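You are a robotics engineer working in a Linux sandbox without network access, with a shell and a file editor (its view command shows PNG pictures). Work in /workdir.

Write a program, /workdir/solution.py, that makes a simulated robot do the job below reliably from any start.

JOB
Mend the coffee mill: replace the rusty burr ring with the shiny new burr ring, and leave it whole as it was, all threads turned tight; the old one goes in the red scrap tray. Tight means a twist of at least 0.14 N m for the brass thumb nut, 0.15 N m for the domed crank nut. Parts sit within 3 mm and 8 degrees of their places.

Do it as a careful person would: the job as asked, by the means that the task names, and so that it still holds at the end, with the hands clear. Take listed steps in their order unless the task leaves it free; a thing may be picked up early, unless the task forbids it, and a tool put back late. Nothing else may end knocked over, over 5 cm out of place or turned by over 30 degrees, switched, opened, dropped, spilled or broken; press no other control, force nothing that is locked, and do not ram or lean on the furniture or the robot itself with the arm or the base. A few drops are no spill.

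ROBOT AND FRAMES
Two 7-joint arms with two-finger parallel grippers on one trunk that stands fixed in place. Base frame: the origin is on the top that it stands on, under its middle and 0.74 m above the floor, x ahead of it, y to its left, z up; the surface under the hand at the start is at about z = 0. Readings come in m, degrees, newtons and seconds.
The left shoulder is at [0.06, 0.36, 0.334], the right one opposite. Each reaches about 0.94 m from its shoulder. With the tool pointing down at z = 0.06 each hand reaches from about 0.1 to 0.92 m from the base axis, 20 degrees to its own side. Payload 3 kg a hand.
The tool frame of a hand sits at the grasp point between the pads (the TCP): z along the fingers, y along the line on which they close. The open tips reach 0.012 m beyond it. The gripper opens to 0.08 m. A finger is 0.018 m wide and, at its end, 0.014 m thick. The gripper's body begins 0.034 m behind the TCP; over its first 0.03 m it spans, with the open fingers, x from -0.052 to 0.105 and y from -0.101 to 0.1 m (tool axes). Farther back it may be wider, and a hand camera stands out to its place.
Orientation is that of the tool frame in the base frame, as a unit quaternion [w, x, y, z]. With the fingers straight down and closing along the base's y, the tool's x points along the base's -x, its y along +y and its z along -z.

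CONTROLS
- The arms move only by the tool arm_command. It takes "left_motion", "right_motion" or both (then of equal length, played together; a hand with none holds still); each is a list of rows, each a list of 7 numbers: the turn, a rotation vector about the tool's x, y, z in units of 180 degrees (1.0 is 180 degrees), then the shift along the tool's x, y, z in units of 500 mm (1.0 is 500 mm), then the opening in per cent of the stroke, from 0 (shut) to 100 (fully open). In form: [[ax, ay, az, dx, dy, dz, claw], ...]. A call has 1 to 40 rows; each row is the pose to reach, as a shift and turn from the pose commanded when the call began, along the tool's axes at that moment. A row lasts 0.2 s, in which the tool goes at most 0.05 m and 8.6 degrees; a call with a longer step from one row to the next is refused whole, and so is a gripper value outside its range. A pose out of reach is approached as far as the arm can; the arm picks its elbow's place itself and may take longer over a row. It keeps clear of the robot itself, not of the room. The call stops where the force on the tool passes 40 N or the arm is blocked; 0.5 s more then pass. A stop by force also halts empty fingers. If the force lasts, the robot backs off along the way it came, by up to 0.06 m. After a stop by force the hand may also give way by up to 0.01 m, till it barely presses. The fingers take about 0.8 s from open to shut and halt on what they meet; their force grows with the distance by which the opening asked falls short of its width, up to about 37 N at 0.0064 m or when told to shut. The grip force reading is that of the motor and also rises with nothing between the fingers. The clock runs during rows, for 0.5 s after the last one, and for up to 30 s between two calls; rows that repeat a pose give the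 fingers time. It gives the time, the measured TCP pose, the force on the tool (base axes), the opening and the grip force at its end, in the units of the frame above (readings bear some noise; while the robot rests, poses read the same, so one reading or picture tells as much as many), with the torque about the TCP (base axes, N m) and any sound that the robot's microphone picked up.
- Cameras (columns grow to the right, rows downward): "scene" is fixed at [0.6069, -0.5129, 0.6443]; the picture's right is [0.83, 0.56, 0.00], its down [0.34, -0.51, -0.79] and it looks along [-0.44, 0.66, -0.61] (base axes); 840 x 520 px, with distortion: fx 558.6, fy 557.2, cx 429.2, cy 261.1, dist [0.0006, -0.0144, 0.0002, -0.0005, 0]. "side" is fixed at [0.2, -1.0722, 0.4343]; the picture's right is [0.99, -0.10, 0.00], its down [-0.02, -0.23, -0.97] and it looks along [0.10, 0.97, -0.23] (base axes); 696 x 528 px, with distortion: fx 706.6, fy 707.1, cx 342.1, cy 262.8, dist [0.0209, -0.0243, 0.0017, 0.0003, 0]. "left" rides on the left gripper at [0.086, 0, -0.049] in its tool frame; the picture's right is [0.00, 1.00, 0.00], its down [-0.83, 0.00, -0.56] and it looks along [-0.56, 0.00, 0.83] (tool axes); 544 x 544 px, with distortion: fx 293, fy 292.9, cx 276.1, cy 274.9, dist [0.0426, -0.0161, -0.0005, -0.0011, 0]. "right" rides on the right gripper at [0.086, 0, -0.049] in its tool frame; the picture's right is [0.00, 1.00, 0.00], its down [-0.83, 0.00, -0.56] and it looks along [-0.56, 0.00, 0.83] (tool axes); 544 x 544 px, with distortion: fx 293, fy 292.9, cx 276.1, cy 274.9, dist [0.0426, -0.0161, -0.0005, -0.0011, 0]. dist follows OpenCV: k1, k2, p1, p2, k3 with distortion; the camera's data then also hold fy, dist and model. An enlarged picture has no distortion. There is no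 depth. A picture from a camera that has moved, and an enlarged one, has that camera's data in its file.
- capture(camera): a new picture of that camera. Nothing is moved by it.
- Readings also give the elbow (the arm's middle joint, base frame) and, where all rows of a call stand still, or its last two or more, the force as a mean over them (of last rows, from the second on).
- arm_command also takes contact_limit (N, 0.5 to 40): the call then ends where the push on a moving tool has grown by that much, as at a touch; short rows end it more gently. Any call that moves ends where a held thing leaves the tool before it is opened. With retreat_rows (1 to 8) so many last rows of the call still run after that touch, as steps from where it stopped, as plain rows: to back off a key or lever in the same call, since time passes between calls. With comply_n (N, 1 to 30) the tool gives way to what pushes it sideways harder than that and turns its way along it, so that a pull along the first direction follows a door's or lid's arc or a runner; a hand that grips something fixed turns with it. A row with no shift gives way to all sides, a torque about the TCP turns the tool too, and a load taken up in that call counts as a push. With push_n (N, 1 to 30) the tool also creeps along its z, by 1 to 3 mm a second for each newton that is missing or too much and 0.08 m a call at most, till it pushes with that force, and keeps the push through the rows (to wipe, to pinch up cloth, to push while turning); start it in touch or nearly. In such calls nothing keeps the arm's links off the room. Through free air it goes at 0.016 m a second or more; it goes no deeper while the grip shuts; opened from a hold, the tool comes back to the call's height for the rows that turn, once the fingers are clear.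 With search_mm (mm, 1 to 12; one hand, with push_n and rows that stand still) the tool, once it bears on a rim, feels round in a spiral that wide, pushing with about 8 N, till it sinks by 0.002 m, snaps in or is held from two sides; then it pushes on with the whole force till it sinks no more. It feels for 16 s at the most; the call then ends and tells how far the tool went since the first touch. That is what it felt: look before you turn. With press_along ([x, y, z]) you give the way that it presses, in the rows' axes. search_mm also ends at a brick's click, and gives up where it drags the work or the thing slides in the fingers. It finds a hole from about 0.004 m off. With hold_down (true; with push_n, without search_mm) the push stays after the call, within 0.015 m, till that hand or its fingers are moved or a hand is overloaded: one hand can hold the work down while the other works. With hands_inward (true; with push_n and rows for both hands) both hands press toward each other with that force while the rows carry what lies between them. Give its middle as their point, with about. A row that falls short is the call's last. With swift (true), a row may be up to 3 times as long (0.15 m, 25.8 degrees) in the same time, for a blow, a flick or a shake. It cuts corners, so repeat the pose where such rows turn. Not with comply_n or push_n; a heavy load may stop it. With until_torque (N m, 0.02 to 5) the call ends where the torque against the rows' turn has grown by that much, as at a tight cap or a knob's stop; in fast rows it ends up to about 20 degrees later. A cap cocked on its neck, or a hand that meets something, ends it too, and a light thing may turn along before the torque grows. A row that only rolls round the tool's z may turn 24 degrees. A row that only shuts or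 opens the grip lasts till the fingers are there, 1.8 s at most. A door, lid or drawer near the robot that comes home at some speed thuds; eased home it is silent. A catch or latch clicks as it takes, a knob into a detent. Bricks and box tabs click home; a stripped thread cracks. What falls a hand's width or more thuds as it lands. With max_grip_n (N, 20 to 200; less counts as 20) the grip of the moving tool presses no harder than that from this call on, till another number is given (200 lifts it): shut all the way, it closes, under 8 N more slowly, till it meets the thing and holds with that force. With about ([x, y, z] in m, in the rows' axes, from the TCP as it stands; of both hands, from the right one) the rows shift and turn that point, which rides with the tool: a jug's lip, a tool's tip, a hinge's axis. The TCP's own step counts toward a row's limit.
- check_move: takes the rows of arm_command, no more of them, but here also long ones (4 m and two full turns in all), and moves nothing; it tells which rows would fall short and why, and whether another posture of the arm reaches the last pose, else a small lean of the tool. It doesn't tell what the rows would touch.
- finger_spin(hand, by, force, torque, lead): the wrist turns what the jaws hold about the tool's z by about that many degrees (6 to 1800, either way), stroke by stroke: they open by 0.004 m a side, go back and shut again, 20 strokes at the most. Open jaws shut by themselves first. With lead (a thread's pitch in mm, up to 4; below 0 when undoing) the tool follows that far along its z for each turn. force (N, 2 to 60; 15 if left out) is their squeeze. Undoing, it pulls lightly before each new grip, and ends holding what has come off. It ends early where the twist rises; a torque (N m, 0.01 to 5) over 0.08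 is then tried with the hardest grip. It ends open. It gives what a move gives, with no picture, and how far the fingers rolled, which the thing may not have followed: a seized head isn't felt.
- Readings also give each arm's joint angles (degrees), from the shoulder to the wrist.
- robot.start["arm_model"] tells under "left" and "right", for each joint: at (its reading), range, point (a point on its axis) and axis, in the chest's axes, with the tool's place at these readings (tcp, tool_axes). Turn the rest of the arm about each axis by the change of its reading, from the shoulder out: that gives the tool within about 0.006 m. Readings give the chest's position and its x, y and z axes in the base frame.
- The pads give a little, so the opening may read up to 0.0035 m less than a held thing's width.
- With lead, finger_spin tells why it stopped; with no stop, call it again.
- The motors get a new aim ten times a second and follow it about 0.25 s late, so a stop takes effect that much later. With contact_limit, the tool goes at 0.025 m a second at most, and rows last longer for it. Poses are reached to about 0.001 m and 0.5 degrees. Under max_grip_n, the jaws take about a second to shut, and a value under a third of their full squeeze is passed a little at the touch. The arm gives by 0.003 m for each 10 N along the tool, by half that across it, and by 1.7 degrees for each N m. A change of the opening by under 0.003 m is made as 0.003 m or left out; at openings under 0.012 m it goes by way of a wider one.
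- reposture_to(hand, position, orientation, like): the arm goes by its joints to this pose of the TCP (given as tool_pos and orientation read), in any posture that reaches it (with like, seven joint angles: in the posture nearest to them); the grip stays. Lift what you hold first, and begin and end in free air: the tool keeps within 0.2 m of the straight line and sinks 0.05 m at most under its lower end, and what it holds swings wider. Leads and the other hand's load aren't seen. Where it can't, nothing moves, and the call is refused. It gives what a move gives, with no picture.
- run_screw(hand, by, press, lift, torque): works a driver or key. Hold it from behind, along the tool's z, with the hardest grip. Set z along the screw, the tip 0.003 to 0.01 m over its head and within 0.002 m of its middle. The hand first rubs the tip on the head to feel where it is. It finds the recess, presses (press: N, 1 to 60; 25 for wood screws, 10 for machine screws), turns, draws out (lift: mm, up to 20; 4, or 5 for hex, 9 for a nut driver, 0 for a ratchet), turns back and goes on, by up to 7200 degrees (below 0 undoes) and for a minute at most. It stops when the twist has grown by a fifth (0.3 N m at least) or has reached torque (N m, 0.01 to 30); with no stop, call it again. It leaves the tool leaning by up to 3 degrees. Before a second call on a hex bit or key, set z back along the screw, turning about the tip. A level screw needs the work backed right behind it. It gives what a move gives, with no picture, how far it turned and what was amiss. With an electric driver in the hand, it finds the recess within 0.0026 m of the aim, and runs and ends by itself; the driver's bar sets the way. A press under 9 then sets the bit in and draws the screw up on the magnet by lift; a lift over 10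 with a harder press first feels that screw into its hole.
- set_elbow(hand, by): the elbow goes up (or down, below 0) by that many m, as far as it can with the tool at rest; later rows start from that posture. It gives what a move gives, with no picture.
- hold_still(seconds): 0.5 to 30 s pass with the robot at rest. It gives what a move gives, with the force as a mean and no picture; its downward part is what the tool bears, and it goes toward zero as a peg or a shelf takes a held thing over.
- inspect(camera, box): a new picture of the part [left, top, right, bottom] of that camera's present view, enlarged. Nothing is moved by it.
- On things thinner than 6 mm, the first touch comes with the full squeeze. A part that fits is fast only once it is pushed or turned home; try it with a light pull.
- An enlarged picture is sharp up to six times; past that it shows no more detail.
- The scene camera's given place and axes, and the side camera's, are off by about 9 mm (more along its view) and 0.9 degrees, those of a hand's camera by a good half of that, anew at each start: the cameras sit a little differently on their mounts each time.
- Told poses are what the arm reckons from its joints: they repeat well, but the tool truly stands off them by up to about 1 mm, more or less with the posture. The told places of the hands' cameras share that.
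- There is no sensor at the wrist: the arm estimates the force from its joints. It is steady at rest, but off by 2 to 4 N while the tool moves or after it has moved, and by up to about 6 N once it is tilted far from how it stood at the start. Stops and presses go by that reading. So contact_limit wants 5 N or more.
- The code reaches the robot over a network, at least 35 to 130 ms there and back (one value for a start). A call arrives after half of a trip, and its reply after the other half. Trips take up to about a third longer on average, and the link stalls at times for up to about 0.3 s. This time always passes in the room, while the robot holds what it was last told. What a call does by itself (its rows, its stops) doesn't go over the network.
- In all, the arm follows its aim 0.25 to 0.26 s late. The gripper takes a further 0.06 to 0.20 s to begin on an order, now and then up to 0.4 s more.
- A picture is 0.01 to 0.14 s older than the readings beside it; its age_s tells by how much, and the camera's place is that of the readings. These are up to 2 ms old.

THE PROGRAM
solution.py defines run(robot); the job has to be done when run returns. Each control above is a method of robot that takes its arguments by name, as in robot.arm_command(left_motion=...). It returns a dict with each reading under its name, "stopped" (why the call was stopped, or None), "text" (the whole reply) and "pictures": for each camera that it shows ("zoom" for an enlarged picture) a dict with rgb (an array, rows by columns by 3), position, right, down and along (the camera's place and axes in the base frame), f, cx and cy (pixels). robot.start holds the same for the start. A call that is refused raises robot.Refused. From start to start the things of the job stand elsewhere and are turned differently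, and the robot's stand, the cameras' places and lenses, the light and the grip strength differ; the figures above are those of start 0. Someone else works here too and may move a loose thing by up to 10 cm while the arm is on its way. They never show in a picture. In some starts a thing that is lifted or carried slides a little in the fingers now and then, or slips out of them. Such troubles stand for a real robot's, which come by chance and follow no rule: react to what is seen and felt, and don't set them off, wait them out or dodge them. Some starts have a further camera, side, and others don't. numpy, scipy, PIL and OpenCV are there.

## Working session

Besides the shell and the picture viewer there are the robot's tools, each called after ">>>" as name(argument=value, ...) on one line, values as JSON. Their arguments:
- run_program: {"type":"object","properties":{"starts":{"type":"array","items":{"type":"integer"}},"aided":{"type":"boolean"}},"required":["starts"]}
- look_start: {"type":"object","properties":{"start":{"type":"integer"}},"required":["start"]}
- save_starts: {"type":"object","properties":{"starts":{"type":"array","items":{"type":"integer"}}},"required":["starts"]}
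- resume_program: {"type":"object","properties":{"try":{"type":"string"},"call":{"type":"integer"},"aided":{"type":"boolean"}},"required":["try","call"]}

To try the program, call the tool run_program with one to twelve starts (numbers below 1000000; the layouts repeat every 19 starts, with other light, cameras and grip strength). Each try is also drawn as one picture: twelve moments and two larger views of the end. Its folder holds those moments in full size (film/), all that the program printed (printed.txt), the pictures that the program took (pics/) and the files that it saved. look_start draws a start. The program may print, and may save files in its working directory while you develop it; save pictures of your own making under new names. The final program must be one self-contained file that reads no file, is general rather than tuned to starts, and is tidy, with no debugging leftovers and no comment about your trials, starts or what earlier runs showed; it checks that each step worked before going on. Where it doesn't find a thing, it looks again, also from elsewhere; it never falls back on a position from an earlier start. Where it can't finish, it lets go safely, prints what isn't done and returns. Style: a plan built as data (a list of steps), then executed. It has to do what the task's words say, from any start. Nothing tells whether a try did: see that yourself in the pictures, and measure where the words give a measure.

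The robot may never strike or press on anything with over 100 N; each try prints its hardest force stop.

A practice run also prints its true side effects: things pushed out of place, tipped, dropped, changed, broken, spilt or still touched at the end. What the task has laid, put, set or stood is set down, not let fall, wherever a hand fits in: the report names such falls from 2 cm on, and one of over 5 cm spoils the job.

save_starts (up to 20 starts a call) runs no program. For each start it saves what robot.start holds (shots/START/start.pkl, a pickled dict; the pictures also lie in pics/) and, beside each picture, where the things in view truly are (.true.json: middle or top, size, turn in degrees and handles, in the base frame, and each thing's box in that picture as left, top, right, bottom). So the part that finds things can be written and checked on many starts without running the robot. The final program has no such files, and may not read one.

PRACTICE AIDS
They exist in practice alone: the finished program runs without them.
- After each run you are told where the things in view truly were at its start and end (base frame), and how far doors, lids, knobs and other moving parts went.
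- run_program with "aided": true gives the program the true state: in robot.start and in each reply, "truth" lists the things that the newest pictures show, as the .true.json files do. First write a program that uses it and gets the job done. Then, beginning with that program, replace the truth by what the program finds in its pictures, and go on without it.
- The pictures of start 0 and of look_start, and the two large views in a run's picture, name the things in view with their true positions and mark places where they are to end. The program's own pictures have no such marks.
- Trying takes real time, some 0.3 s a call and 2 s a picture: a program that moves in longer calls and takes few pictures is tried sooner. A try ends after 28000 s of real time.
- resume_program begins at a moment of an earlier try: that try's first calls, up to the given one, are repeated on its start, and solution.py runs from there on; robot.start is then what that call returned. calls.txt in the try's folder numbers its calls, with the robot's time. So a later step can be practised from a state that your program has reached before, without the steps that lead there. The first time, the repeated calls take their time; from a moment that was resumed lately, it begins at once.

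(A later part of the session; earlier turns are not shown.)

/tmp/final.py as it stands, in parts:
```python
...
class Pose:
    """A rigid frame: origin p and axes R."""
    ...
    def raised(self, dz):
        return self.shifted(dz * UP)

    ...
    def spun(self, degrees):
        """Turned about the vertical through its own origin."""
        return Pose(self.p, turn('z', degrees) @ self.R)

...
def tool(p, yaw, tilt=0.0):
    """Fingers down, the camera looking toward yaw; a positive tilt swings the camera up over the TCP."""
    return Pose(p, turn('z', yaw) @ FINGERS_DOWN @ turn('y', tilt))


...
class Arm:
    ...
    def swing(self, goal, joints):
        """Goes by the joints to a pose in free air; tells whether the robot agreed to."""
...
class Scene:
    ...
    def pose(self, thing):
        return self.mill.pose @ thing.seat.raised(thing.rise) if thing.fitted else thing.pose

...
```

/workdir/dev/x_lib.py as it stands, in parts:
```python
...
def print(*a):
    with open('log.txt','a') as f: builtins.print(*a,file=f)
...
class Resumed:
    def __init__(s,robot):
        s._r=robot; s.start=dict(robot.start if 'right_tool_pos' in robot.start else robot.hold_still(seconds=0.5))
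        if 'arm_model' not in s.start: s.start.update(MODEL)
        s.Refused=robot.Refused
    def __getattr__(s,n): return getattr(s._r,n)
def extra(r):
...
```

```bash
cd /workdir; cat dev/x_s3.py; for r in 031_start0 031_start1 031_start2 031_start7 032_start0 032_start2 032_start7 033_start1 034_start1; do echo "== $r"; cat runs/$r/log.txt | cut -c1-420 | head -14; done
```

```text
MT=Pose([0.08794068,-0.00361721,-0.04700645],[[-0.00458927,-0.82279115,-0.56832532],[0.99995528,-0.00847517,0.00419519],[-0.00826842,-0.56828065,0.82279325]])
leaf=standing(vec(0.49,0.045),-92)@Pose((0,-0.0965,0))
c=vec(0.2745,0.1712); Y=-64
def look(A,X=None,half=105):
    r=zoom(A,X,half); tr(r,'box'); return View(r['pictures']['zoom'],A.width,MT)
def must(ok,A,tag='',*n):
    if not ok: show(A,'STOP '+tag,*n); raise Trouble(tag)
def locate(A,shape,pose,half=90,others=Shape(),fr=ON_TABLE,reach=0.004):
    A.go(A.aim,rest=1); v=look(A,pose.p+0.01*UP,half); P,s=match([v],shape,pose,fr,reach,others); print('   fit',P.p.round(4),round(P.yaw,1),round(P.tilt,1),round(s,2)); return P
def up_visit(A,path,tag='visit'):
    must(A.go(A.aim.at_height(max(A.aim.p[2],0.26))),A,'up'); visit(A,path,leaf,tag)
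== 031_start0
    #1 t1.0 arm0 p[0.4833, 0.0392, 0.4277] F[0.3, 0.2, 0.0] Tz0.07 w0.08 J[38, 3, 5, 100, 0, 76, 43]  
        T box[([0.241, 0.198, 0.087], -144.0, 0)] new[([0.106, 0.12, 0.011], -4.0, 0)] hopper[([0.241, 0.198, 0.118], -99.0, 0)] crank[([0.208, 0.175, 0.166], -144.0, 0)] thumb[([0.23, 0.131, 0.103], -144.0, 0), ([0.252, 0.266, 0.103], -144.0, 0)] dome[([0.241, 0.198, 0.171], -144.0, 0)] leaf[([0.587, 0.307, 0.133], -70.0, 0)]
    #2 t1.7 arm1 p[0.4829, 0.039, 0.4398] F[1.0, -0.9, -0.1] Tz-0.22 w0.08 J[38, 3, 5, 98, 0, 78, 43]  
    #3 t6.3 rep0 p[0.483, 0.0391, 0.44] F[0.8, -0.8, -0.2] Tz-0.13 w0.08 J[38, 3, 5, 98, 0, 78, 43]  
  travel  merit 1.99 to (0.3291,-0.1396,0.4600|-170.0,158.0) end (0.3291,-0.1396,0.4600|-170.0,158.0) q[ 35. -25.  -1. 123.   9. 102.  24.]
    #4 t7.9 rep0 p[0.3285, -0.1396, 0.4604] F[0.1, -0.4, 0.8] Tz-0.08 w0.08 J[34, -25, 0, 123, 9, 102, 24]  
    #5 t8.6 arm1 p[0.3287, -0.1393, 0.4602] F[0.0, -0.2, 0.4] Tz0.02 w0.08 J[34, -25, 0, 123, 9, 102, 24]  
    #7 t9.4 arm1 p[0.3288, -0.1393, 0.4601] F[0.0, -0.2, 0.4] Tz0.03 w0.08 J[34, -25, 0, 123, 9, 102, 24]  
        T rusty[([0.241, 0.198, 0.093], -144.0, 0)]
  =guesses coffee mill ['(0.2400,0.1880,0.0000|33.0,0.0)']
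  =guesses leaflet []
  travel  merit 1.98 to (0.3291,0.2004,0.4600|-170.0,158.0) end (0.3291,0.2004,0.4600|-170.0,158.0) q[ 61.  23.  -3.  67.  18. 104.  50.]
    #9 t12.3 rep0 p[0.329, 0.2006, 0.4597] F[-0.5, -2.6, 1.2] Tz-0.18 w0.08 J[57, 23, 2, 67, 16, 104, 51]  
    #10 t13.1 arm1 p[0.3291, 0.2003, 0.4597] F[-0.6, -2.5, 1.5] Tz-0.19 w0.08 J[57, 23, 2, 67, 16, 104, 51]  
== 031_start1
    #1 t1.0 arm0 p[0.4832, -0.0446, 0.4294] F[0.0, 0.0, 0.0] Tz0.0 w0.08 J[31, -6, 5, 112, 1, 75, 36]  
        T box[([0.21, 0.128, 0.087], -113.0, 0)] new[([0.19, -0.068, 0.011], -121.0, 0)] hopper[([0.21, 0.128, 0.118], -68.0, 0)] crank[([0.194, 0.091, 0.166], -113.0, 0)] thumb[([0.235, 0.065, 0.103], -113.0, 0), ([0.184, 0.191, 0.103], -113.0, 0)] dome[([0.21, 0.128, 0.171], -113.0, 0)] leaf[([0.653, 0.033, 0.133], -90.0, 0)]
    #2 t1.7 arm1 p[0.4831, -0.0449, 0.4401] F[-0.1, -0.5, -1.2] Tz-0.06 w0.08 J[31, -6, 5, 110, 1, 76, 36]  
    #3 t6.7 rep0 p[0.4832, -0.0449, 0.44] F[0.1, -0.3, -1.1] Tz-0.01 w0.08 J[31, -6, 5, 110, 1, 76, 36]  
  travel  merit 1.99 to (0.3291,-0.1396,0.4600|-170.0,158.0) end (0.3291,-0.1396,0.4600|-170.0,158.0) q[ 35. -25.  -1. 123.   9. 102.  24.]
    #4 t8.1 rep0 p[0.3295, -0.1401, 0.4604] F[-0.1, 0.4, -2.1] Tz0.08 w0.08 J[33, -25, 0, 123, 9, 102, 24]  
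    #5 t8.8 arm1 p[0.3286, -0.1393, 0.4604] F[0.9, -0.4, -1.9] Tz0.04 w0.08 J[33, -25, 0, 123, 9, 102, 24]  
    #7 t9.6 arm1 p[0.3286, -0.1393, 0.4603] F[0.9, -0.4, -1.9] Tz0.04 w0.08 J[33, -25, 0, 123, 9, 102, 24]  
        T rusty[([0.21, 0.128, 0.093], -113.0, 0)]
  =guesses coffee mill ['(0.2160,0.1160,0.0000|72.0,0.0)']
  =guesses leaflet ['(0.6600,0.0200,0.0000|66.0,0.0)', '(0.5600,0.0280,0.0000|-90.0,0.0)']
  travel  merit 1.98 to (0.3291,0.2004,0.4600|-170.0,158.0) end (0.3291,0.2004,0.4600|-170.0,158.0) q[ 61.  23.  -3.  67.  18. 104.  50.]
    #9 t12.6 rep0 p[0.3287, 0.2012, 0.4604] F[1.4, -0.5, -1.4] Tz-0.03 w0.08 J[59, 23, -1, 67, 17, 104, 50]  
    #10 t13.3 arm1 p[0.3289, 0.2008, 0.4605] F[1.6, -0.3, -1.2] Tz-0.02 w0.08 J[59, 23, -1, 67, 17, 104, 50]  
== 031_start2
    #1 t1.0 arm0 p[0.5344, -0.2251, 0.3407] F[0.0, 0.0, 0.0] Tz-0.01 w0.08 J[10, -10, 5, 128, 1, 61, 15]  
        T box[([0.399, 0.042, 0.087], -89.0, 0)] new[([0.293, -0.081, 0.011], -68.0, 0)] hopper[([0.399, 0.042, 0.118], -44.0, 0)] crank[([0.4, 0.002, 0.166], -89.0, 0)] thumb[([0.448, -0.005, 0.103], -89.0, 0), ([0.35, 0.089, 0.103], -89.0, 0)] dome[([0.399, 0.042, 0.171], -89.0, 0)] rusty[([0.399, 0.042, 0.093], -89.0, 0)] leaf[([0.603, 0.057, 0.133], -86.0, 0)]
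    #2 t2.2 arm3 p[0.5339, -0.2251, 0.4397] F[1.6, -1.2, 0.2] Tz0.0 w0.08 J[10, -13, 5, 117, 1, 76, 15]  
    #3 t8.5 rep0 p[0.5342, -0.2254, 0.4399] F[1.4, -0.6, 2.0] Tz0.0 w0.08 J[10, -12, 5, 117, 1, 76, 15]  
  travel  merit 1.99 to (0.3291,-0.1396,0.4600|-170.0,158.0) end (0.3291,-0.1396,0.4600|-170.0,158.0) q[ 35. -25.  -1. 123.   9. 102.  24.]
    #4 t9.9 rep0 p[0.3282, -0.1397, 0.4603] F[1.1, -2.4, -0.3] Tz-0.13 w0.08 J[34, -25, 0, 123, 9, 102, 24]  
    #5 t10.7 arm1 p[0.3285, -0.1395, 0.46] F[0.8, -1.6, -0.9] Tz-0.08 w0.08 J[34, -25, 0, 123, 9, 102, 24]  
    #7 t11.5 arm1 p[0.3285, -0.1395, 0.46] F[0.8, -1.7, -0.8] Tz-0.07 w0.08 J[34, -25, 0, 123, 9, 102, 24]  
  =guesses coffee mill ['(0.4080,0.0400,0.0000|3.0,0.0)']
  =guesses leaflet ['(0.5200,0.0440,0.0000|-87.0,0.0)']
  travel  merit 1.98 to (0.3291,0.2004,0.4600|-170.0,158.0) end (0.3291,0.2004,0.4600|-170.0,158.0) q[ 61.  23.  -3.  67.  18. 104.  50.]
    #9 t14.6 rep0 p[0.3286, 0.2009, 0.4603] F[1.1, -2.5, 0.2] Tz-0.13 w0.08 J[58, 23, 1, 67, 16, 104, 51]  
    #10 t15.3 arm1 p[0.329, 0.2004, 0.4605] F[1.1, -2.5, 0.2] Tz-0.12 w0.08 J[58, 23, 1, 67, 16, 104, 51]  
    #12 t16.1 arm1 p[0.329, 0.2004, 0.4605] F[1.0, -2.6, 0.2] Tz-0.12 w0.08 J[58, 23, 1, 67, 16, 104, 51]  
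== 031_start7
    #1 t1.0 arm0 p[0.4822, 0.0554, 0.4121] F[0.2, -0.1, -0.3] Tz0.01 w0.0802 J[40, 6, 5, 100, 0, 75, 45]  
        T box[([0.359, 0.208, 0.087], -77.0, 0)] new[([0.286, 0.073, 0.011], -162.0, 0)] hopper[([0.359, 0.208, 0.118], -32.0, 0)] crank[([0.368, 0.168, 0.166], -77.0, 0)] thumb[([0.417, 0.171, 0.103], -77.0, 0), ([0.302, 0.244, 0.103], -77.0, 0)] dome[([0.359, 0.208, 0.171], -77.0, 0)] rusty[([0.359, 0.208, 0.093], -77.0, 0)] leaf[([0.587, 0.208, 0.133], -97.0, 0)]
    #2 t1.9 arm1 p[0.4824, 0.0556, 0.4401] F[0.4, -0.7, -1.0] Tz-0.02 w0.0802 J[40, 5, 5, 96, 0, 79, 45]  
    #3 t6.0 rep0 p[0.4823, 0.0556, 0.4398] F[0.5, -1.0, -0.6] Tz-0.01 w0.0802 J[40, 5, 5, 96, 0, 79, 45]  
  travel  merit 1.99 to (0.3291,-0.1396,0.4600|-170.0,158.0) end (0.3291,-0.1396,0.4600|-170.0,158.0) q[ 35. -25.  -1. 123.   9. 102.  24.]
    #4 t7.8 rep0 p[0.3292, -0.1399, 0.46] F[0.4, -2.3, -1.4] Tz-0.11 w0.0802 J[35, -25, -1, 123, 9, 102, 24]  
    #5 t8.6 arm1 p[0.3291, -0.14, 0.4597] F[0.7, -2.4, -0.9] Tz-0.12 w0.0802 J[35, -25, -1, 123, 8, 102, 24]  
    #7 t9.6 arm1 p[0.3291, -0.14, 0.4597] F[1.0, -2.5, -0.9] Tz-0.12 w0.0802 J[35, -25, -1, 123, 8, 102, 24]  
  =guesses coffee mill ['(0.3560,0.2200,0.0000|15.0,0.0)']
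  =guesses leaflet []
  travel  merit 1.98 to (0.3291,0.2004,0.4600|-170.0,158.0) end (0.3291,0.2004,0.4600|-170.0,158.0) q[ 61.  23.  -3.  67.  18. 104.  50.]
    #9 t12.7 rep0 p[0.3285, 0.2003, 0.46] F[-0.2, -1.8, -1.6] Tz-0.05 w0.0802 J[60, 23, -2, 67, 17, 104, 50]  
    #10 t13.6 arm1 p[0.3293, 0.2011, 0.4599] F[0.3, -1.3, -1.4] Tz-0.02 w0.0802 J[60, 23, -2, 67, 17, 104, 50]  
    #12 t14.6 arm1 p[0.3293, 0.201, 0.46] F[-0.1, -1.5, -1.5] Tz-0.03 w0.0802 J[60, 23, -2, 67, 17, 104, 50]  
== 032_start0
    #1 t1.0 arm0 p[0.4833, 0.0391, 0.4277] F[0.2, 0.2, 0.0] Tz0.06 w0.08 J[38, 3, 5, 100, 0, 76, 43]  
        T box[([0.241, 0.198, 0.087], -144.0, 0)] new[([0.106, 0.12, 0.011], -4.0, 0)] hopper[([0.241, 0.198, 0.118], -99.0, 0)] crank[([0.208, 0.175, 0.166], -144.0, 0)] thumb[([0.23, 0.131, 0.103], -144.0, 0), ([0.252, 0.266, 0.103], -144.0, 0)] dome[([0.241, 0.198, 0.171], -144.0, 0)] leaf[([0.587, 0.307, 0.133], -70.0, 0)]
    #2 t1.7 arm1 p[0.483, 0.039, 0.4395] F[1.0, -1.0, 0.0] Tz-0.04 w0.08 J[38, 3, 5, 98, 0, 78, 43]  
    #3 t6.2 rep0 p[0.4829, 0.0391, 0.4396] F[1.0, -0.8, 0.2] Tz0.01 w0.08 J[38, 3, 5, 98, 0, 78, 43]  
  travel  merit 1.98 to (0.3291,-0.1396,0.4600|-170.0,158.0) end (0.3291,-0.1396,0.4600|-170.0,158.0) q[ 35. -25.  -1. 123.   9. 102.  24.]
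    #4 t7.7 rep0 p[0.329, -0.1399, 0.4602] F[-1.7, -0.3, 1.4] Tz-0.04 w0.08 J[34, -25, 0, 123, 9, 102, 24]  
    #5 t8.5 arm1 p[0.3291, -0.1396, 0.4602] F[-1.2, -0.8, 0.8] Tz-0.11 w0.08 J[34, -25, 0, 123, 9, 102, 24]  
    #7 t9.2 arm1 p[0.3291, -0.1396, 0.4602] F[-1.2, -0.7, 0.9] Tz-0.12 w0.08 J[34, -25, 0, 123, 9, 102, 24]  
        T rusty[([0.241, 0.198, 0.093], -144.0, 0)]
  =guesses coffee mill ['(0.2400,0.1880,0.0000|33.0,0.0)']
  =guesses leaflet []
  travel  merit 1.95 to (0.3291,0.2004,0.4600|-170.0,158.0) end (0.3291,0.2004,0.4600|-170.0,158.0) q[ 61.  23.  -3.  67.  18. 104.  50.]
    #9 t12.2 rep0 p[0.3287, 0.2004, 0.4598] F[-1.5, -2.1, 1.6] Tz-0.34 w0.08 J[60, 23, -2, 67, 17, 104, 50]  
    #10 t12.9 arm1 p[0.3289, 0.2001, 0.4599] F[-1.4, -2.1, 1.6] Tz-0.37 w0.08 J[60, 23, -2, 68, 17, 104, 50]  
== 032_start2
    #1 t1.0 arm0 p[0.5344, -0.2251, 0.3407] F[0.0, -0.3, 0.0] Tz0.01 w0.08 J[10, -10, 5, 128, 1, 61, 15]  
        T box[([0.399, 0.042, 0.087], -89.0, 0)] new[([0.293, -0.081, 0.011], -68.0, 0)] hopper[([0.399, 0.042, 0.118], -44.0, 0)] crank[([0.4, 0.002, 0.166], -89.0, 0)] thumb[([0.448, -0.005, 0.103], -89.0, 0), ([0.35, 0.089, 0.103], -89.0, 0)] dome[([0.399, 0.042, 0.171], -89.0, 0)] rusty[([0.399, 0.042, 0.093], -89.0, 0)] leaf[([0.603, 0.057, 0.133], -86.0, 0)]
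    #2 t2.2 arm3 p[0.5338, -0.2251, 0.4398] F[1.3, -1.0, 0.1] Tz-0.04 w0.08 J[10, -13, 5, 117, 1, 76, 15]  
    #3 t8.6 rep0 p[0.5346, -0.2256, 0.4402] F[1.2, -1.3, 0.4] Tz-0.08 w0.08 J[10, -12, 5, 116, 1, 76, 15]  
  travel  merit 1.98 to (0.3291,-0.1396,0.4600|-170.0,158.0) end (0.3291,-0.1396,0.4600|-170.0,158.0) q[ 35. -25.  -1. 123.   9. 102.  24.]
    #4 t10.0 rep0 p[0.3283, -0.1395, 0.4598] F[1.6, -1.7, -0.8] Tz-0.05 w0.08 J[34, -25, 0, 123, 9, 102, 24]  
    #5 t10.8 arm1 p[0.3286, -0.1396, 0.4597] F[1.4, -1.4, -0.9] Tz-0.05 w0.08 J[34, -25, 0, 123, 9, 102, 24]  
    #7 t11.6 arm1 p[0.3286, -0.1396, 0.4596] F[1.4, -1.4, -1.0] Tz-0.05 w0.08 J[34, -25, 0, 123, 9, 102, 24]  
  =guesses coffee mill ['(0.4080,0.0400,0.0000|3.0,0.0)']
  =guesses leaflet ['(0.5200,0.0440,0.0000|-87.0,0.0)']
  travel  merit 1.95 to (0.3291,0.2004,0.4600|-170.0,158.0) end (0.3291,0.2004,0.4600|-170.0,158.0) q[ 61.  23.  -3.  67.  18. 104.  50.]
    #9 t14.6 rep0 p[0.3287, 0.2005, 0.46] F[1.0, -2.9, 0.4] Tz-0.14 w0.08 J[59, 23, 0, 67, 17, 104, 50]  
    #10 t15.3 arm1 p[0.3291, 0.2008, 0.4598] F[1.3, -2.7, 0.7] Tz-0.13 w0.08 J[59, 23, 0, 67, 17, 104, 50]  
    #12 t16.1 arm1 p[0.3291, 0.2008, 0.4598] F[1.1, -2.5, 0.7] Tz-0.11 w0.08 J[59, 23, 0, 67, 17, 104, 50]  
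== 032_start7
    #1 t1.0 arm0 p[0.4822, 0.0554, 0.4121] F[0.2, -0.1, -0.3] Tz0.01 w0.0802 J[40, 6, 5, 100, 0, 75, 45]  
        T box[([0.359, 0.208, 0.087], -77.0, 0)] new[([0.286, 0.073, 0.011], -162.0, 0)] hopper[([0.359, 0.208, 0.118], -32.0, 0)] crank[([0.368, 0.168, 0.166], -77.0, 0)] thumb[([0.417, 0.171, 0.103], -77.0, 0), ([0.302, 0.244, 0.103], -77.0, 0)] dome[([0.359, 0.208, 0.171], -77.0, 0)] rusty[([0.359, 0.208, 0.093], -77.0, 0)] leaf[([0.587, 0.208, 0.133], -97.0, 0)]
    #2 t1.9 arm1 p[0.4824, 0.0556, 0.4401] F[0.4, -0.7, -1.0] Tz-0.02 w0.0802 J[40, 5, 5, 96, 0, 79, 45]  
    #3 t6.0 rep0 p[0.4823, 0.0556, 0.4398] F[0.5, -1.0, -0.6] Tz-0.01 w0.0802 J[40, 5, 5, 96, 0, 79, 45]  
  travel  merit 1.98 to (0.3291,-0.1396,0.4600|-170.0,158.0) end (0.3291,-0.1396,0.4600|-170.0,158.0) q[ 35. -25.  -1. 123.   9. 102.  24.]
    #4 t7.8 rep0 p[0.3292, -0.1399, 0.46] F[0.4, -2.3, -1.4] Tz-0.11 w0.0802 J[35, -25, -1, 123, 9, 102, 24]  
    #5 t8.6 arm1 p[0.3291, -0.14, 0.4597] F[0.7, -2.4, -0.9] Tz-0.12 w0.0802 J[35, -25, -1, 123, 8, 102, 24]  
    #7 t9.6 arm1 p[0.3291, -0.14, 0.4597] F[1.0, -2.5, -0.9] Tz-0.12 w0.0802 J[35, -25, -1, 123, 8, 102, 24]  
  =guesses coffee mill ['(0.3560,0.2200,0.0000|15.0,0.0)']
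  =guesses leaflet []
  travel  merit 1.95 to (0.3291,0.2004,0.4600|-170.0,158.0) end (0.3291,0.2004,0.4600|-170.0,158.0) q[ 61.  23.  -3.  67.  18. 104.  50.]
    #9 t12.7 rep0 p[0.3286, 0.2005, 0.4597] F[-0.3, -2.2, -1.1] Tz-0.1 w0.0802 J[60, 23, -2, 68, 17, 104, 50]  
    #10 t13.6 arm1 p[0.3294, 0.2006, 0.4596] F[-0.1, -2.1, -0.6] Tz-0.12 w0.0802 J[60, 23, -2, 67, 17, 104, 50]  
    #12 t14.6 arm1 p[0.3294, 0.2006, 0.4596] F[0.1, -1.9, -0.6] Tz-0.11 w0.0802 J[60, 23, -2, 67, 17, 104, 50]  
== 033_start1
== 034_start1cat: runs/033_start1/log.txt: No such file or directory
cat: runs/034_start1/log.txt: No such file or directory
```

```bash
cd /workdir; cat solution.py | head -40; for r in 033_start1 034_start1; do echo "== $r"; ls runs/$r; cat runs/$r/printed.txt | cut -c1-1200; tail -5 runs/$r/calls.txt | cut -c1-300; done; for r in 031_start0 032_start2 031_start1; do echo "== $r"; tail -12 runs/$r/log.txt | cut -c1-330; tail -2 runs/$r/calls.txt | cut -c1-200; done
```

```text
def run(robot):
    def show(r):
        ex=' | '.join(l for l in r['text'].split('\n') if not l.startswith(('left_','right_','chest','head','stops so far'))).split('joints allow')[0]
        print(r['right_tool_pos'],r['right_ft_force'],r['stopped'],ex[:400],[k for k in r if not k.startswith(('left','right','chest'))])
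        print('  ',[(t['name'][:8],t.get('centre'),t['yaw'],t.get('tilt')) for t in r.get('truth',[]) if t['name'][:5] in('coffe','brass','coppe','mill ')])
    show(robot.hold_still(seconds=0.5))
    for i in range(2):
        show(robot.arm_command(right_motion=[[0,0,0,0,0,0,0]]*3,push_n=8,search_mm=3))
== 033_start1
calls.txt
film
film.png
printed.txt
solution.py
[0.2108, 0.1274, 0.1532] [-1.1, -0.3, -4.3] None time: 598.5 ['stopped', 'text', 'time', 'truth', 'pictures']
   [('coffee m', [0.21, 0.128, 0.087], -113.0, 0), ('copper h', [0.21, 0.128, 0.127], -67.0, 1), ('mill cra', [0.448, 0.135, 0.019], -90.0, 0), ('brass th', [0.447, 0.016, 0.008], 20.0, 0), ('brass th', [0.459, -0.056, 0.008], 18.0, 0)]
[0.2107, 0.1271, 0.1438] [-0.8, -0.3, -3.2] stopped in row 3 (right hand): it sank and bears again, or is held from two sides; the commanded pose is now the measured one time: 601.1 | right  ['stopped', 'text', 'time', 'the right tool went since the first touch', 'stopped in row 3 (right hand)', 'truth', 'pictures']
   [('coffee m', [0.21, 0.128, 0.087], -113.0, 0), ('copper h', [0.21, 0.128, 0.118], -67.0, 0), ('mill cra', [0.448, 0.135, 0.019], -90.0, 0), ('brass th', [0.447, 0.016, 0.008], 20.0, 0), ('brass th', [0.459, -0.056, 0.008], 18.0, 0)]
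[0.2109, 0.1261, 0.1442] [-2.5, 2.5, -3.6] stopped in row 3 (right hand): it sank and bears again, or is held from two sides; the commanded pose is now the measured one time: 606.7 | right  ['stopped', 'text', 'time', 'the right tool went since the first touch', 'stopped in row 3 (right hand)', 'truth', 'pictures']
   [('coffee m', [0.21, 0.128, 0.087], -113.0, 0), ('copper h', [0.21, 0.127, 0.119], -68.0, 0), ('mill cra', [0.448, 0.135, 0.019], -90.0, 0), ('brass th', [0.447, 0.016, 0.008], 20.0, 0), ('brass th', [0.459, -0.056, 0.008], 18.0, 0)]
313 594.5 s arm_command
314 597.4 s arm_command
315 598.5 s hold_still
316 601.1 s arm_command
317 606.7 s arm_command
== 034_start1
calls.txt
film
film.png
printed.txt
solution.py
[0.2366, 0.0655, 0.1194] [0.3, 1.4, -0.1] None time: 663.8 ['stopped', 'text', 'time', 'truth', 'pictures']
   [('coffee m', [0.21, 0.128, 0.087], -112.0, 0), ('copper h', [0.21, 0.128, 0.118], -67.0, 0), ('mill cra', [0.448, 0.135, 0.019], -90.0, 0), ('brass th', [0.237, 0.065, 0.109], 117.0, 0), ('brass th', [0.459, -0.056, 0.008], 18.0, 0)]
[0.2373, 0.0643, 0.1191] [1.6, -3.6, 0.3] stopped in row 3 (right hand): it sank and bears again, or is held from two sides; the commanded pose is now the measured one time: 669.2 | right  ['stopped', 'text', 'time', 'the right tool went since the first touch', 'stopped in row 3 (right hand)', 'truth', 'pictures']
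   [('coffee m', [0.211, 0.126, 0.087], -111.0, 0), ('copper h', [0.21, 0.127, 0.118], -67.0, 0), ('mill cra', [0.448, 0.135, 0.019], -90.0, 0), ('brass th', [0.238, 0.064, 0.109], 116.0, 0), ('brass th', [0.459, -0.056, 0.008], 18.0, 0)]
[0.2375, 0.0639, 0.1193] [0.6, -1.7, 1.1] stopped in row 3 (right hand): it sank and bears again, or is held from two sides; the commanded pose is now the measured one time: 674.5 | right  ['stopped', 'text', 'time', 'the right tool went since the first touch', 'stopped in row 3 (right hand)', 'truth', 'pictures']
   [('coffee m', [0.211, 0.126, 0.087], -112.0, 0), ('copper h', [0.211, 0.126, 0.118], -67.0, 0), ('mill cra', [0.448, 0.135, 0.019], -90.0, 0), ('brass th', [0.238, 0.064, 0.109], 116.0, 0), ('brass th', [0.459, -0.056, 0.008], 18.0, 0)]
370 661.0 s arm_command
371 662.8 s arm_command
372 663.8 s hold_still
373 669.2 s arm_command
374 674.5 s arm_command
== 031_start0
  =best_match coffee mill (0.2413,0.2030,0.0000|-149.9,0.0) ([112, 114], 0.11) was (0.2406,0.1989,0.0000|-143.7,0.0)
PRINT EXC Traceback (most recent call last):
  File "solution.py", line 1380, in run
    seat,grip,sweep=M.go_to_seat(nut,nut.kind.grips,True); start=seat@grip.hold
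                    ~~~~~~~~~~~~^^^^^^^^^^^^^^^^^^^^^^^^^
  File "solution.py", line 983, in go_to_seat
    self.measure(mill, looks)
    ~~~~~~~~~~~~^^^^^^^^^^^^^
  File "solution.py", line 877, in measure
    raise Trouble(f'the {thing.name} is not where it was')
<run_path>.Trouble: the coffee mill is not where it was

113 167.8 s arm_command
114 167.8 s inspect
== 032_start2
    #204 t352.8 arm1 p[0.4468, -0.0069, 0.114] F[0.7, -0.8, 1.7] Tz-0.05 w0.0296 J[53, 17, -10, 133, 6, 30, -50]  
X 26 22.4 8 -17 (box -90 crank 30) dT 0.10 rise 0.03
    #205 t355.8 arm8 p[0.4464, -0.0068, 0.1137] F[-0.9, -2.4, 1.0] Tz0.02 w0.0211 J[44, 17, -2, 133, 1, 30, -94]  
    #206 t358.3 arm10 p[0.4468, -0.0066, 0.1137] F[0.4, -0.8, 2.0] Tz0.03 w0.0211 J[52, 17, -9, 133, 5, 30, -57]  
    #207 t359.3 arm1 p[0.4468, -0.0066, 0.1137] F[-0.1, -0.9, 2.0] Tz-0.06 w0.03 J[52, 17, -9, 133, 5, 30, -57]  
X 26 22.8 4 -17 (box -90 crank 30) dT 0.09 rise 0.01
    #208 t362.1 arm7 p[0.4466, -0.0069, 0.1141] F[2.1, -0.9, 0.3] Tz0.02 w0.0211 J[44, 17, -2, 133, 1, 30, -94]  
    #209 t363.8 arm6 p[0.4467, -0.007, 0.1141] F[1.1, -1.3, 2.5] Tz0.17 w0.0211 J[53, 17, -10, 133, 6, 30, -50]  
        T thumb[([0.447, -0.007, 0.103], -108.0, 0), ([0.351, 0.089, 0.103], -90.0, 0)]
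    #210 t364.8 arm1 p[0.4467, -0.007, 0.114] F[0.9, -1.3, 2.5] Tz0.07 w0.0296 J[53, 17, -10, 133, 6, 30, -50]  
X 26 22.1 20 -18 (box -90 crank 30) dT 0.10 rise 0.15
    #211 t366.1 arm4 p[0.4464, -0.0067, 0.2598] F[1.2, 0.1, -0.2] Tz0.02 w0.0296 J[53, 1, -10, 129, 0, 50, -46]  
210 364.8 s arm_command
211 366.1 s arm_command
== 031_start1
    self.note(self.robot.arm_command(**self.rows(part), **limits))
              ~~~~~~~~~~~~~~~~~~~~~~^^^^^^^^^^^^^^^^^^^^^^^^^^^^^
  File "solution.py", line 1312, in g
    try: r=f(**k)
           ~^^^^^
           ~~~~~~~~~~~~^^
Refused: row 2 steps farther than a row can; nothing moved

74 98.5 s arm_command
75 100.2 s arm_command
```

```bash
cd /workdir; cat > /tmp/x.py <<'EOF'
def main(robot):
    R=Resumed(robot); A=Arm(R,'right'); A.opening=0
    goal=tool(vec(0.4118,0.0159,0.26),30); q=np.radians([43,-1,3,130,0,50,17])
    def st(t): print(t,A.pose.p,np.degrees(A.joints).round(),A.stopped)
    st('start')
    def tr():
        ok=A.swing(goal,q); st(f'swing {ok}'); return ok
    if tr(): return
    A.go(A.aim.spun(40)); st('rolled')
    if tr(): return
    A.go(A.aim.raised(0.1)); st('raised')
    if tr(): return
    A.go(Pose(goal.p+0.1*UP,A.aim.R)); st('shifted')
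    tr()
EOF
cat dev/a[0-9]*_*.py dev/x_lib.py /tmp/x.py > solution.py
```

```text
(no output)
```

>>> resume_program(try="030_start8", call=63, aided=true)

```text
start 8: the program ran to its end; ended at 124 s after 0 calls; force stops 0; side effects: cm top is still touched; picture: runs/035_start8/film.png
truly, at the start (base frame, m): coffee mill box middle [0.259, 0.105, 0.087], turned -108.0 degrees; grounds drawer middle [0.244, 0.11, 0.031], turned -108.0 degrees; shiny new burr ring middle [0.14, -0.045, 0.011], turned 103.0 degrees; copper hopper middle [0.259, 0.105, 0.118], turned -63.0 degrees; mill crank middle [0.247, 0.066, 0.166], turned -108.0 degrees; brass thumb nut middle [0.29, 0.044, 0.103], turned -108.0 degrees; brass thumb nut middle [0.228, 0.165, 0.103], turned -108.0 degrees; domed crank nut middle [0.259, 0.105, 0.171], turned -108.0 degrees; rusty burr ring middle [0.259, 0.105, 0.093], turned -108.0 degrees; scrap top [0.316, -0.133, 0.004], turned -50.0 degrees; leaflet middle [0.567, 0.069, 0.133], turned -83.0 degrees; red scrap tray middle [0.316, -0.133, 0.011], turned -50.0 degrees
truly, at the end (base frame, m): coffee mill box middle [0.259, 0.105, 0.087], turned -108.0 degrees; grounds drawer middle [0.244, 0.11, 0.031], turned -108.0 degrees; shiny new burr ring middle [0.14, -0.045, 0.011], turned 103.0 degrees; copper hopper middle [0.259, 0.105, 0.118], turned -63.0 degrees; mill crank middle [0.246, 0.065, 0.163], turned -108.0 degrees; brass thumb nut middle [0.29, 0.044, 0.103], turned -108.0 degrees; brass thumb nut middle [0.228, 0.165, 0.103], turned -108.0 degrees; domed crank nut middle [0.26, 0.105, 0.257], turned -91.0 degrees; rusty burr ring middle [0.259, 0.105, 0.093], turned -108.0 degrees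; scrap top [0.316, -0.133, 0.004], turned -50.0 degrees; leaflet middle [0.567, 0.069, 0.133], turned -83.0 degrees; red scrap tray middle [0.316, -0.133, 0.011], turned -50.0 degrees
EXC
```

```bash
cd /workdir; cat runs/035_start8/log.txt
```

```text
Traceback (most recent call last):
  File "solution.py", line 1301, in run
    try: main(robot)
         ~~~~^^^^^^^
  File "solution.py", line 1345, in main
    R=Resumed(robot); A=Arm(R,'right'); A.opening=0
                        ~~~^^^^^^^^^^^
  File "solution.py", line 606, in __init__
    self.lens = robot.start['pictures'][side]
                ~~~~~~~~~~~~~~~~~~~~~~~^^^^^^
KeyError: 'right'
```

```bash
cd /workdir; python3 - <<'EOF'
s=open('dev/x_lib.py').read()
s=s.replace("        s.Refused=robot.Refused\n","        s.start['pictures']={h:robot.capture(camera=h)['pictures'][h] for h in ('left','right')}\n        s.Refused=robot.Refused\n")
open('dev/x_lib.py','w').write(s)
EOF
cat dev/a[0-9]*_*.py dev/x_lib.py /tmp/x.py > solution.py
```

```text
(no output)
```

>>> resume_program(try="030_start8", call=63)

```text
start 8: the program ran to its end; ended at 128 s after 3 calls; force stops 0; side effects: cm top is still touched; picture: runs/036_start8/film.png
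truly, at the start (base frame, m): coffee mill box middle [0.259, 0.105, 0.087], turned -108.0 degrees; grounds drawer middle [0.244, 0.11, 0.031], turned -108.0 degrees; shiny new burr ring middle [0.14, -0.045, 0.011], turned 103.0 degrees; copper hopper middle [0.259, 0.105, 0.118], turned -63.0 degrees; mill crank middle [0.247, 0.066, 0.166], turned -108.0 degrees; brass thumb nut middle [0.29, 0.044, 0.103], turned -108.0 degrees; brass thumb nut middle [0.228, 0.165, 0.103], turned -108.0 degrees; domed crank nut middle [0.259, 0.105, 0.171], turned -108.0 degrees; rusty burr ring middle [0.259, 0.105, 0.093], turned -108.0 degrees; scrap top [0.316, -0.133, 0.004], turned -50.0 degrees; leaflet middle [0.567, 0.069, 0.133], turned -83.0 degrees; red scrap tray middle [0.316, -0.133, 0.011], turned -50.0 degrees
truly, at the end (base frame, m): coffee mill box middle [0.259, 0.105, 0.087], turned -108.0 degrees; grounds drawer middle [0.244, 0.11, 0.031], turned -108.0 degrees; shiny new burr ring middle [0.14, -0.045, 0.011], turned 103.0 degrees; copper hopper middle [0.259, 0.105, 0.118], turned -63.0 degrees; mill crank middle [0.246, 0.065, 0.163], turned -108.0 degrees; brass thumb nut middle [0.29, 0.044, 0.103], turned -108.0 degrees; brass thumb nut middle [0.228, 0.165, 0.103], turned -108.0 degrees; domed crank nut middle [0.412, 0.016, 0.257], turned -14.0 degrees; rusty burr ring middle [0.259, 0.105, 0.093], turned -108.0 degrees; scrap top [0.316, -0.133, 0.004], turned -50.0 degrees; leaflet middle [0.567, 0.069, 0.133], turned -83.0 degrees; red scrap tray middle [0.316, -0.133, 0.011], turned -50.0 degrees
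```

```bash
cd /workdir; cat runs/036_start8/log.txt
```

```text
start [0.2592 0.1057 0.26  ] [-46.   5. 113. 132.  -6.  50. 118.] None
swing True [0.4113 0.0164 0.2602] [ 29.  -1.  18. 130.   0.  50.  17.] None
```

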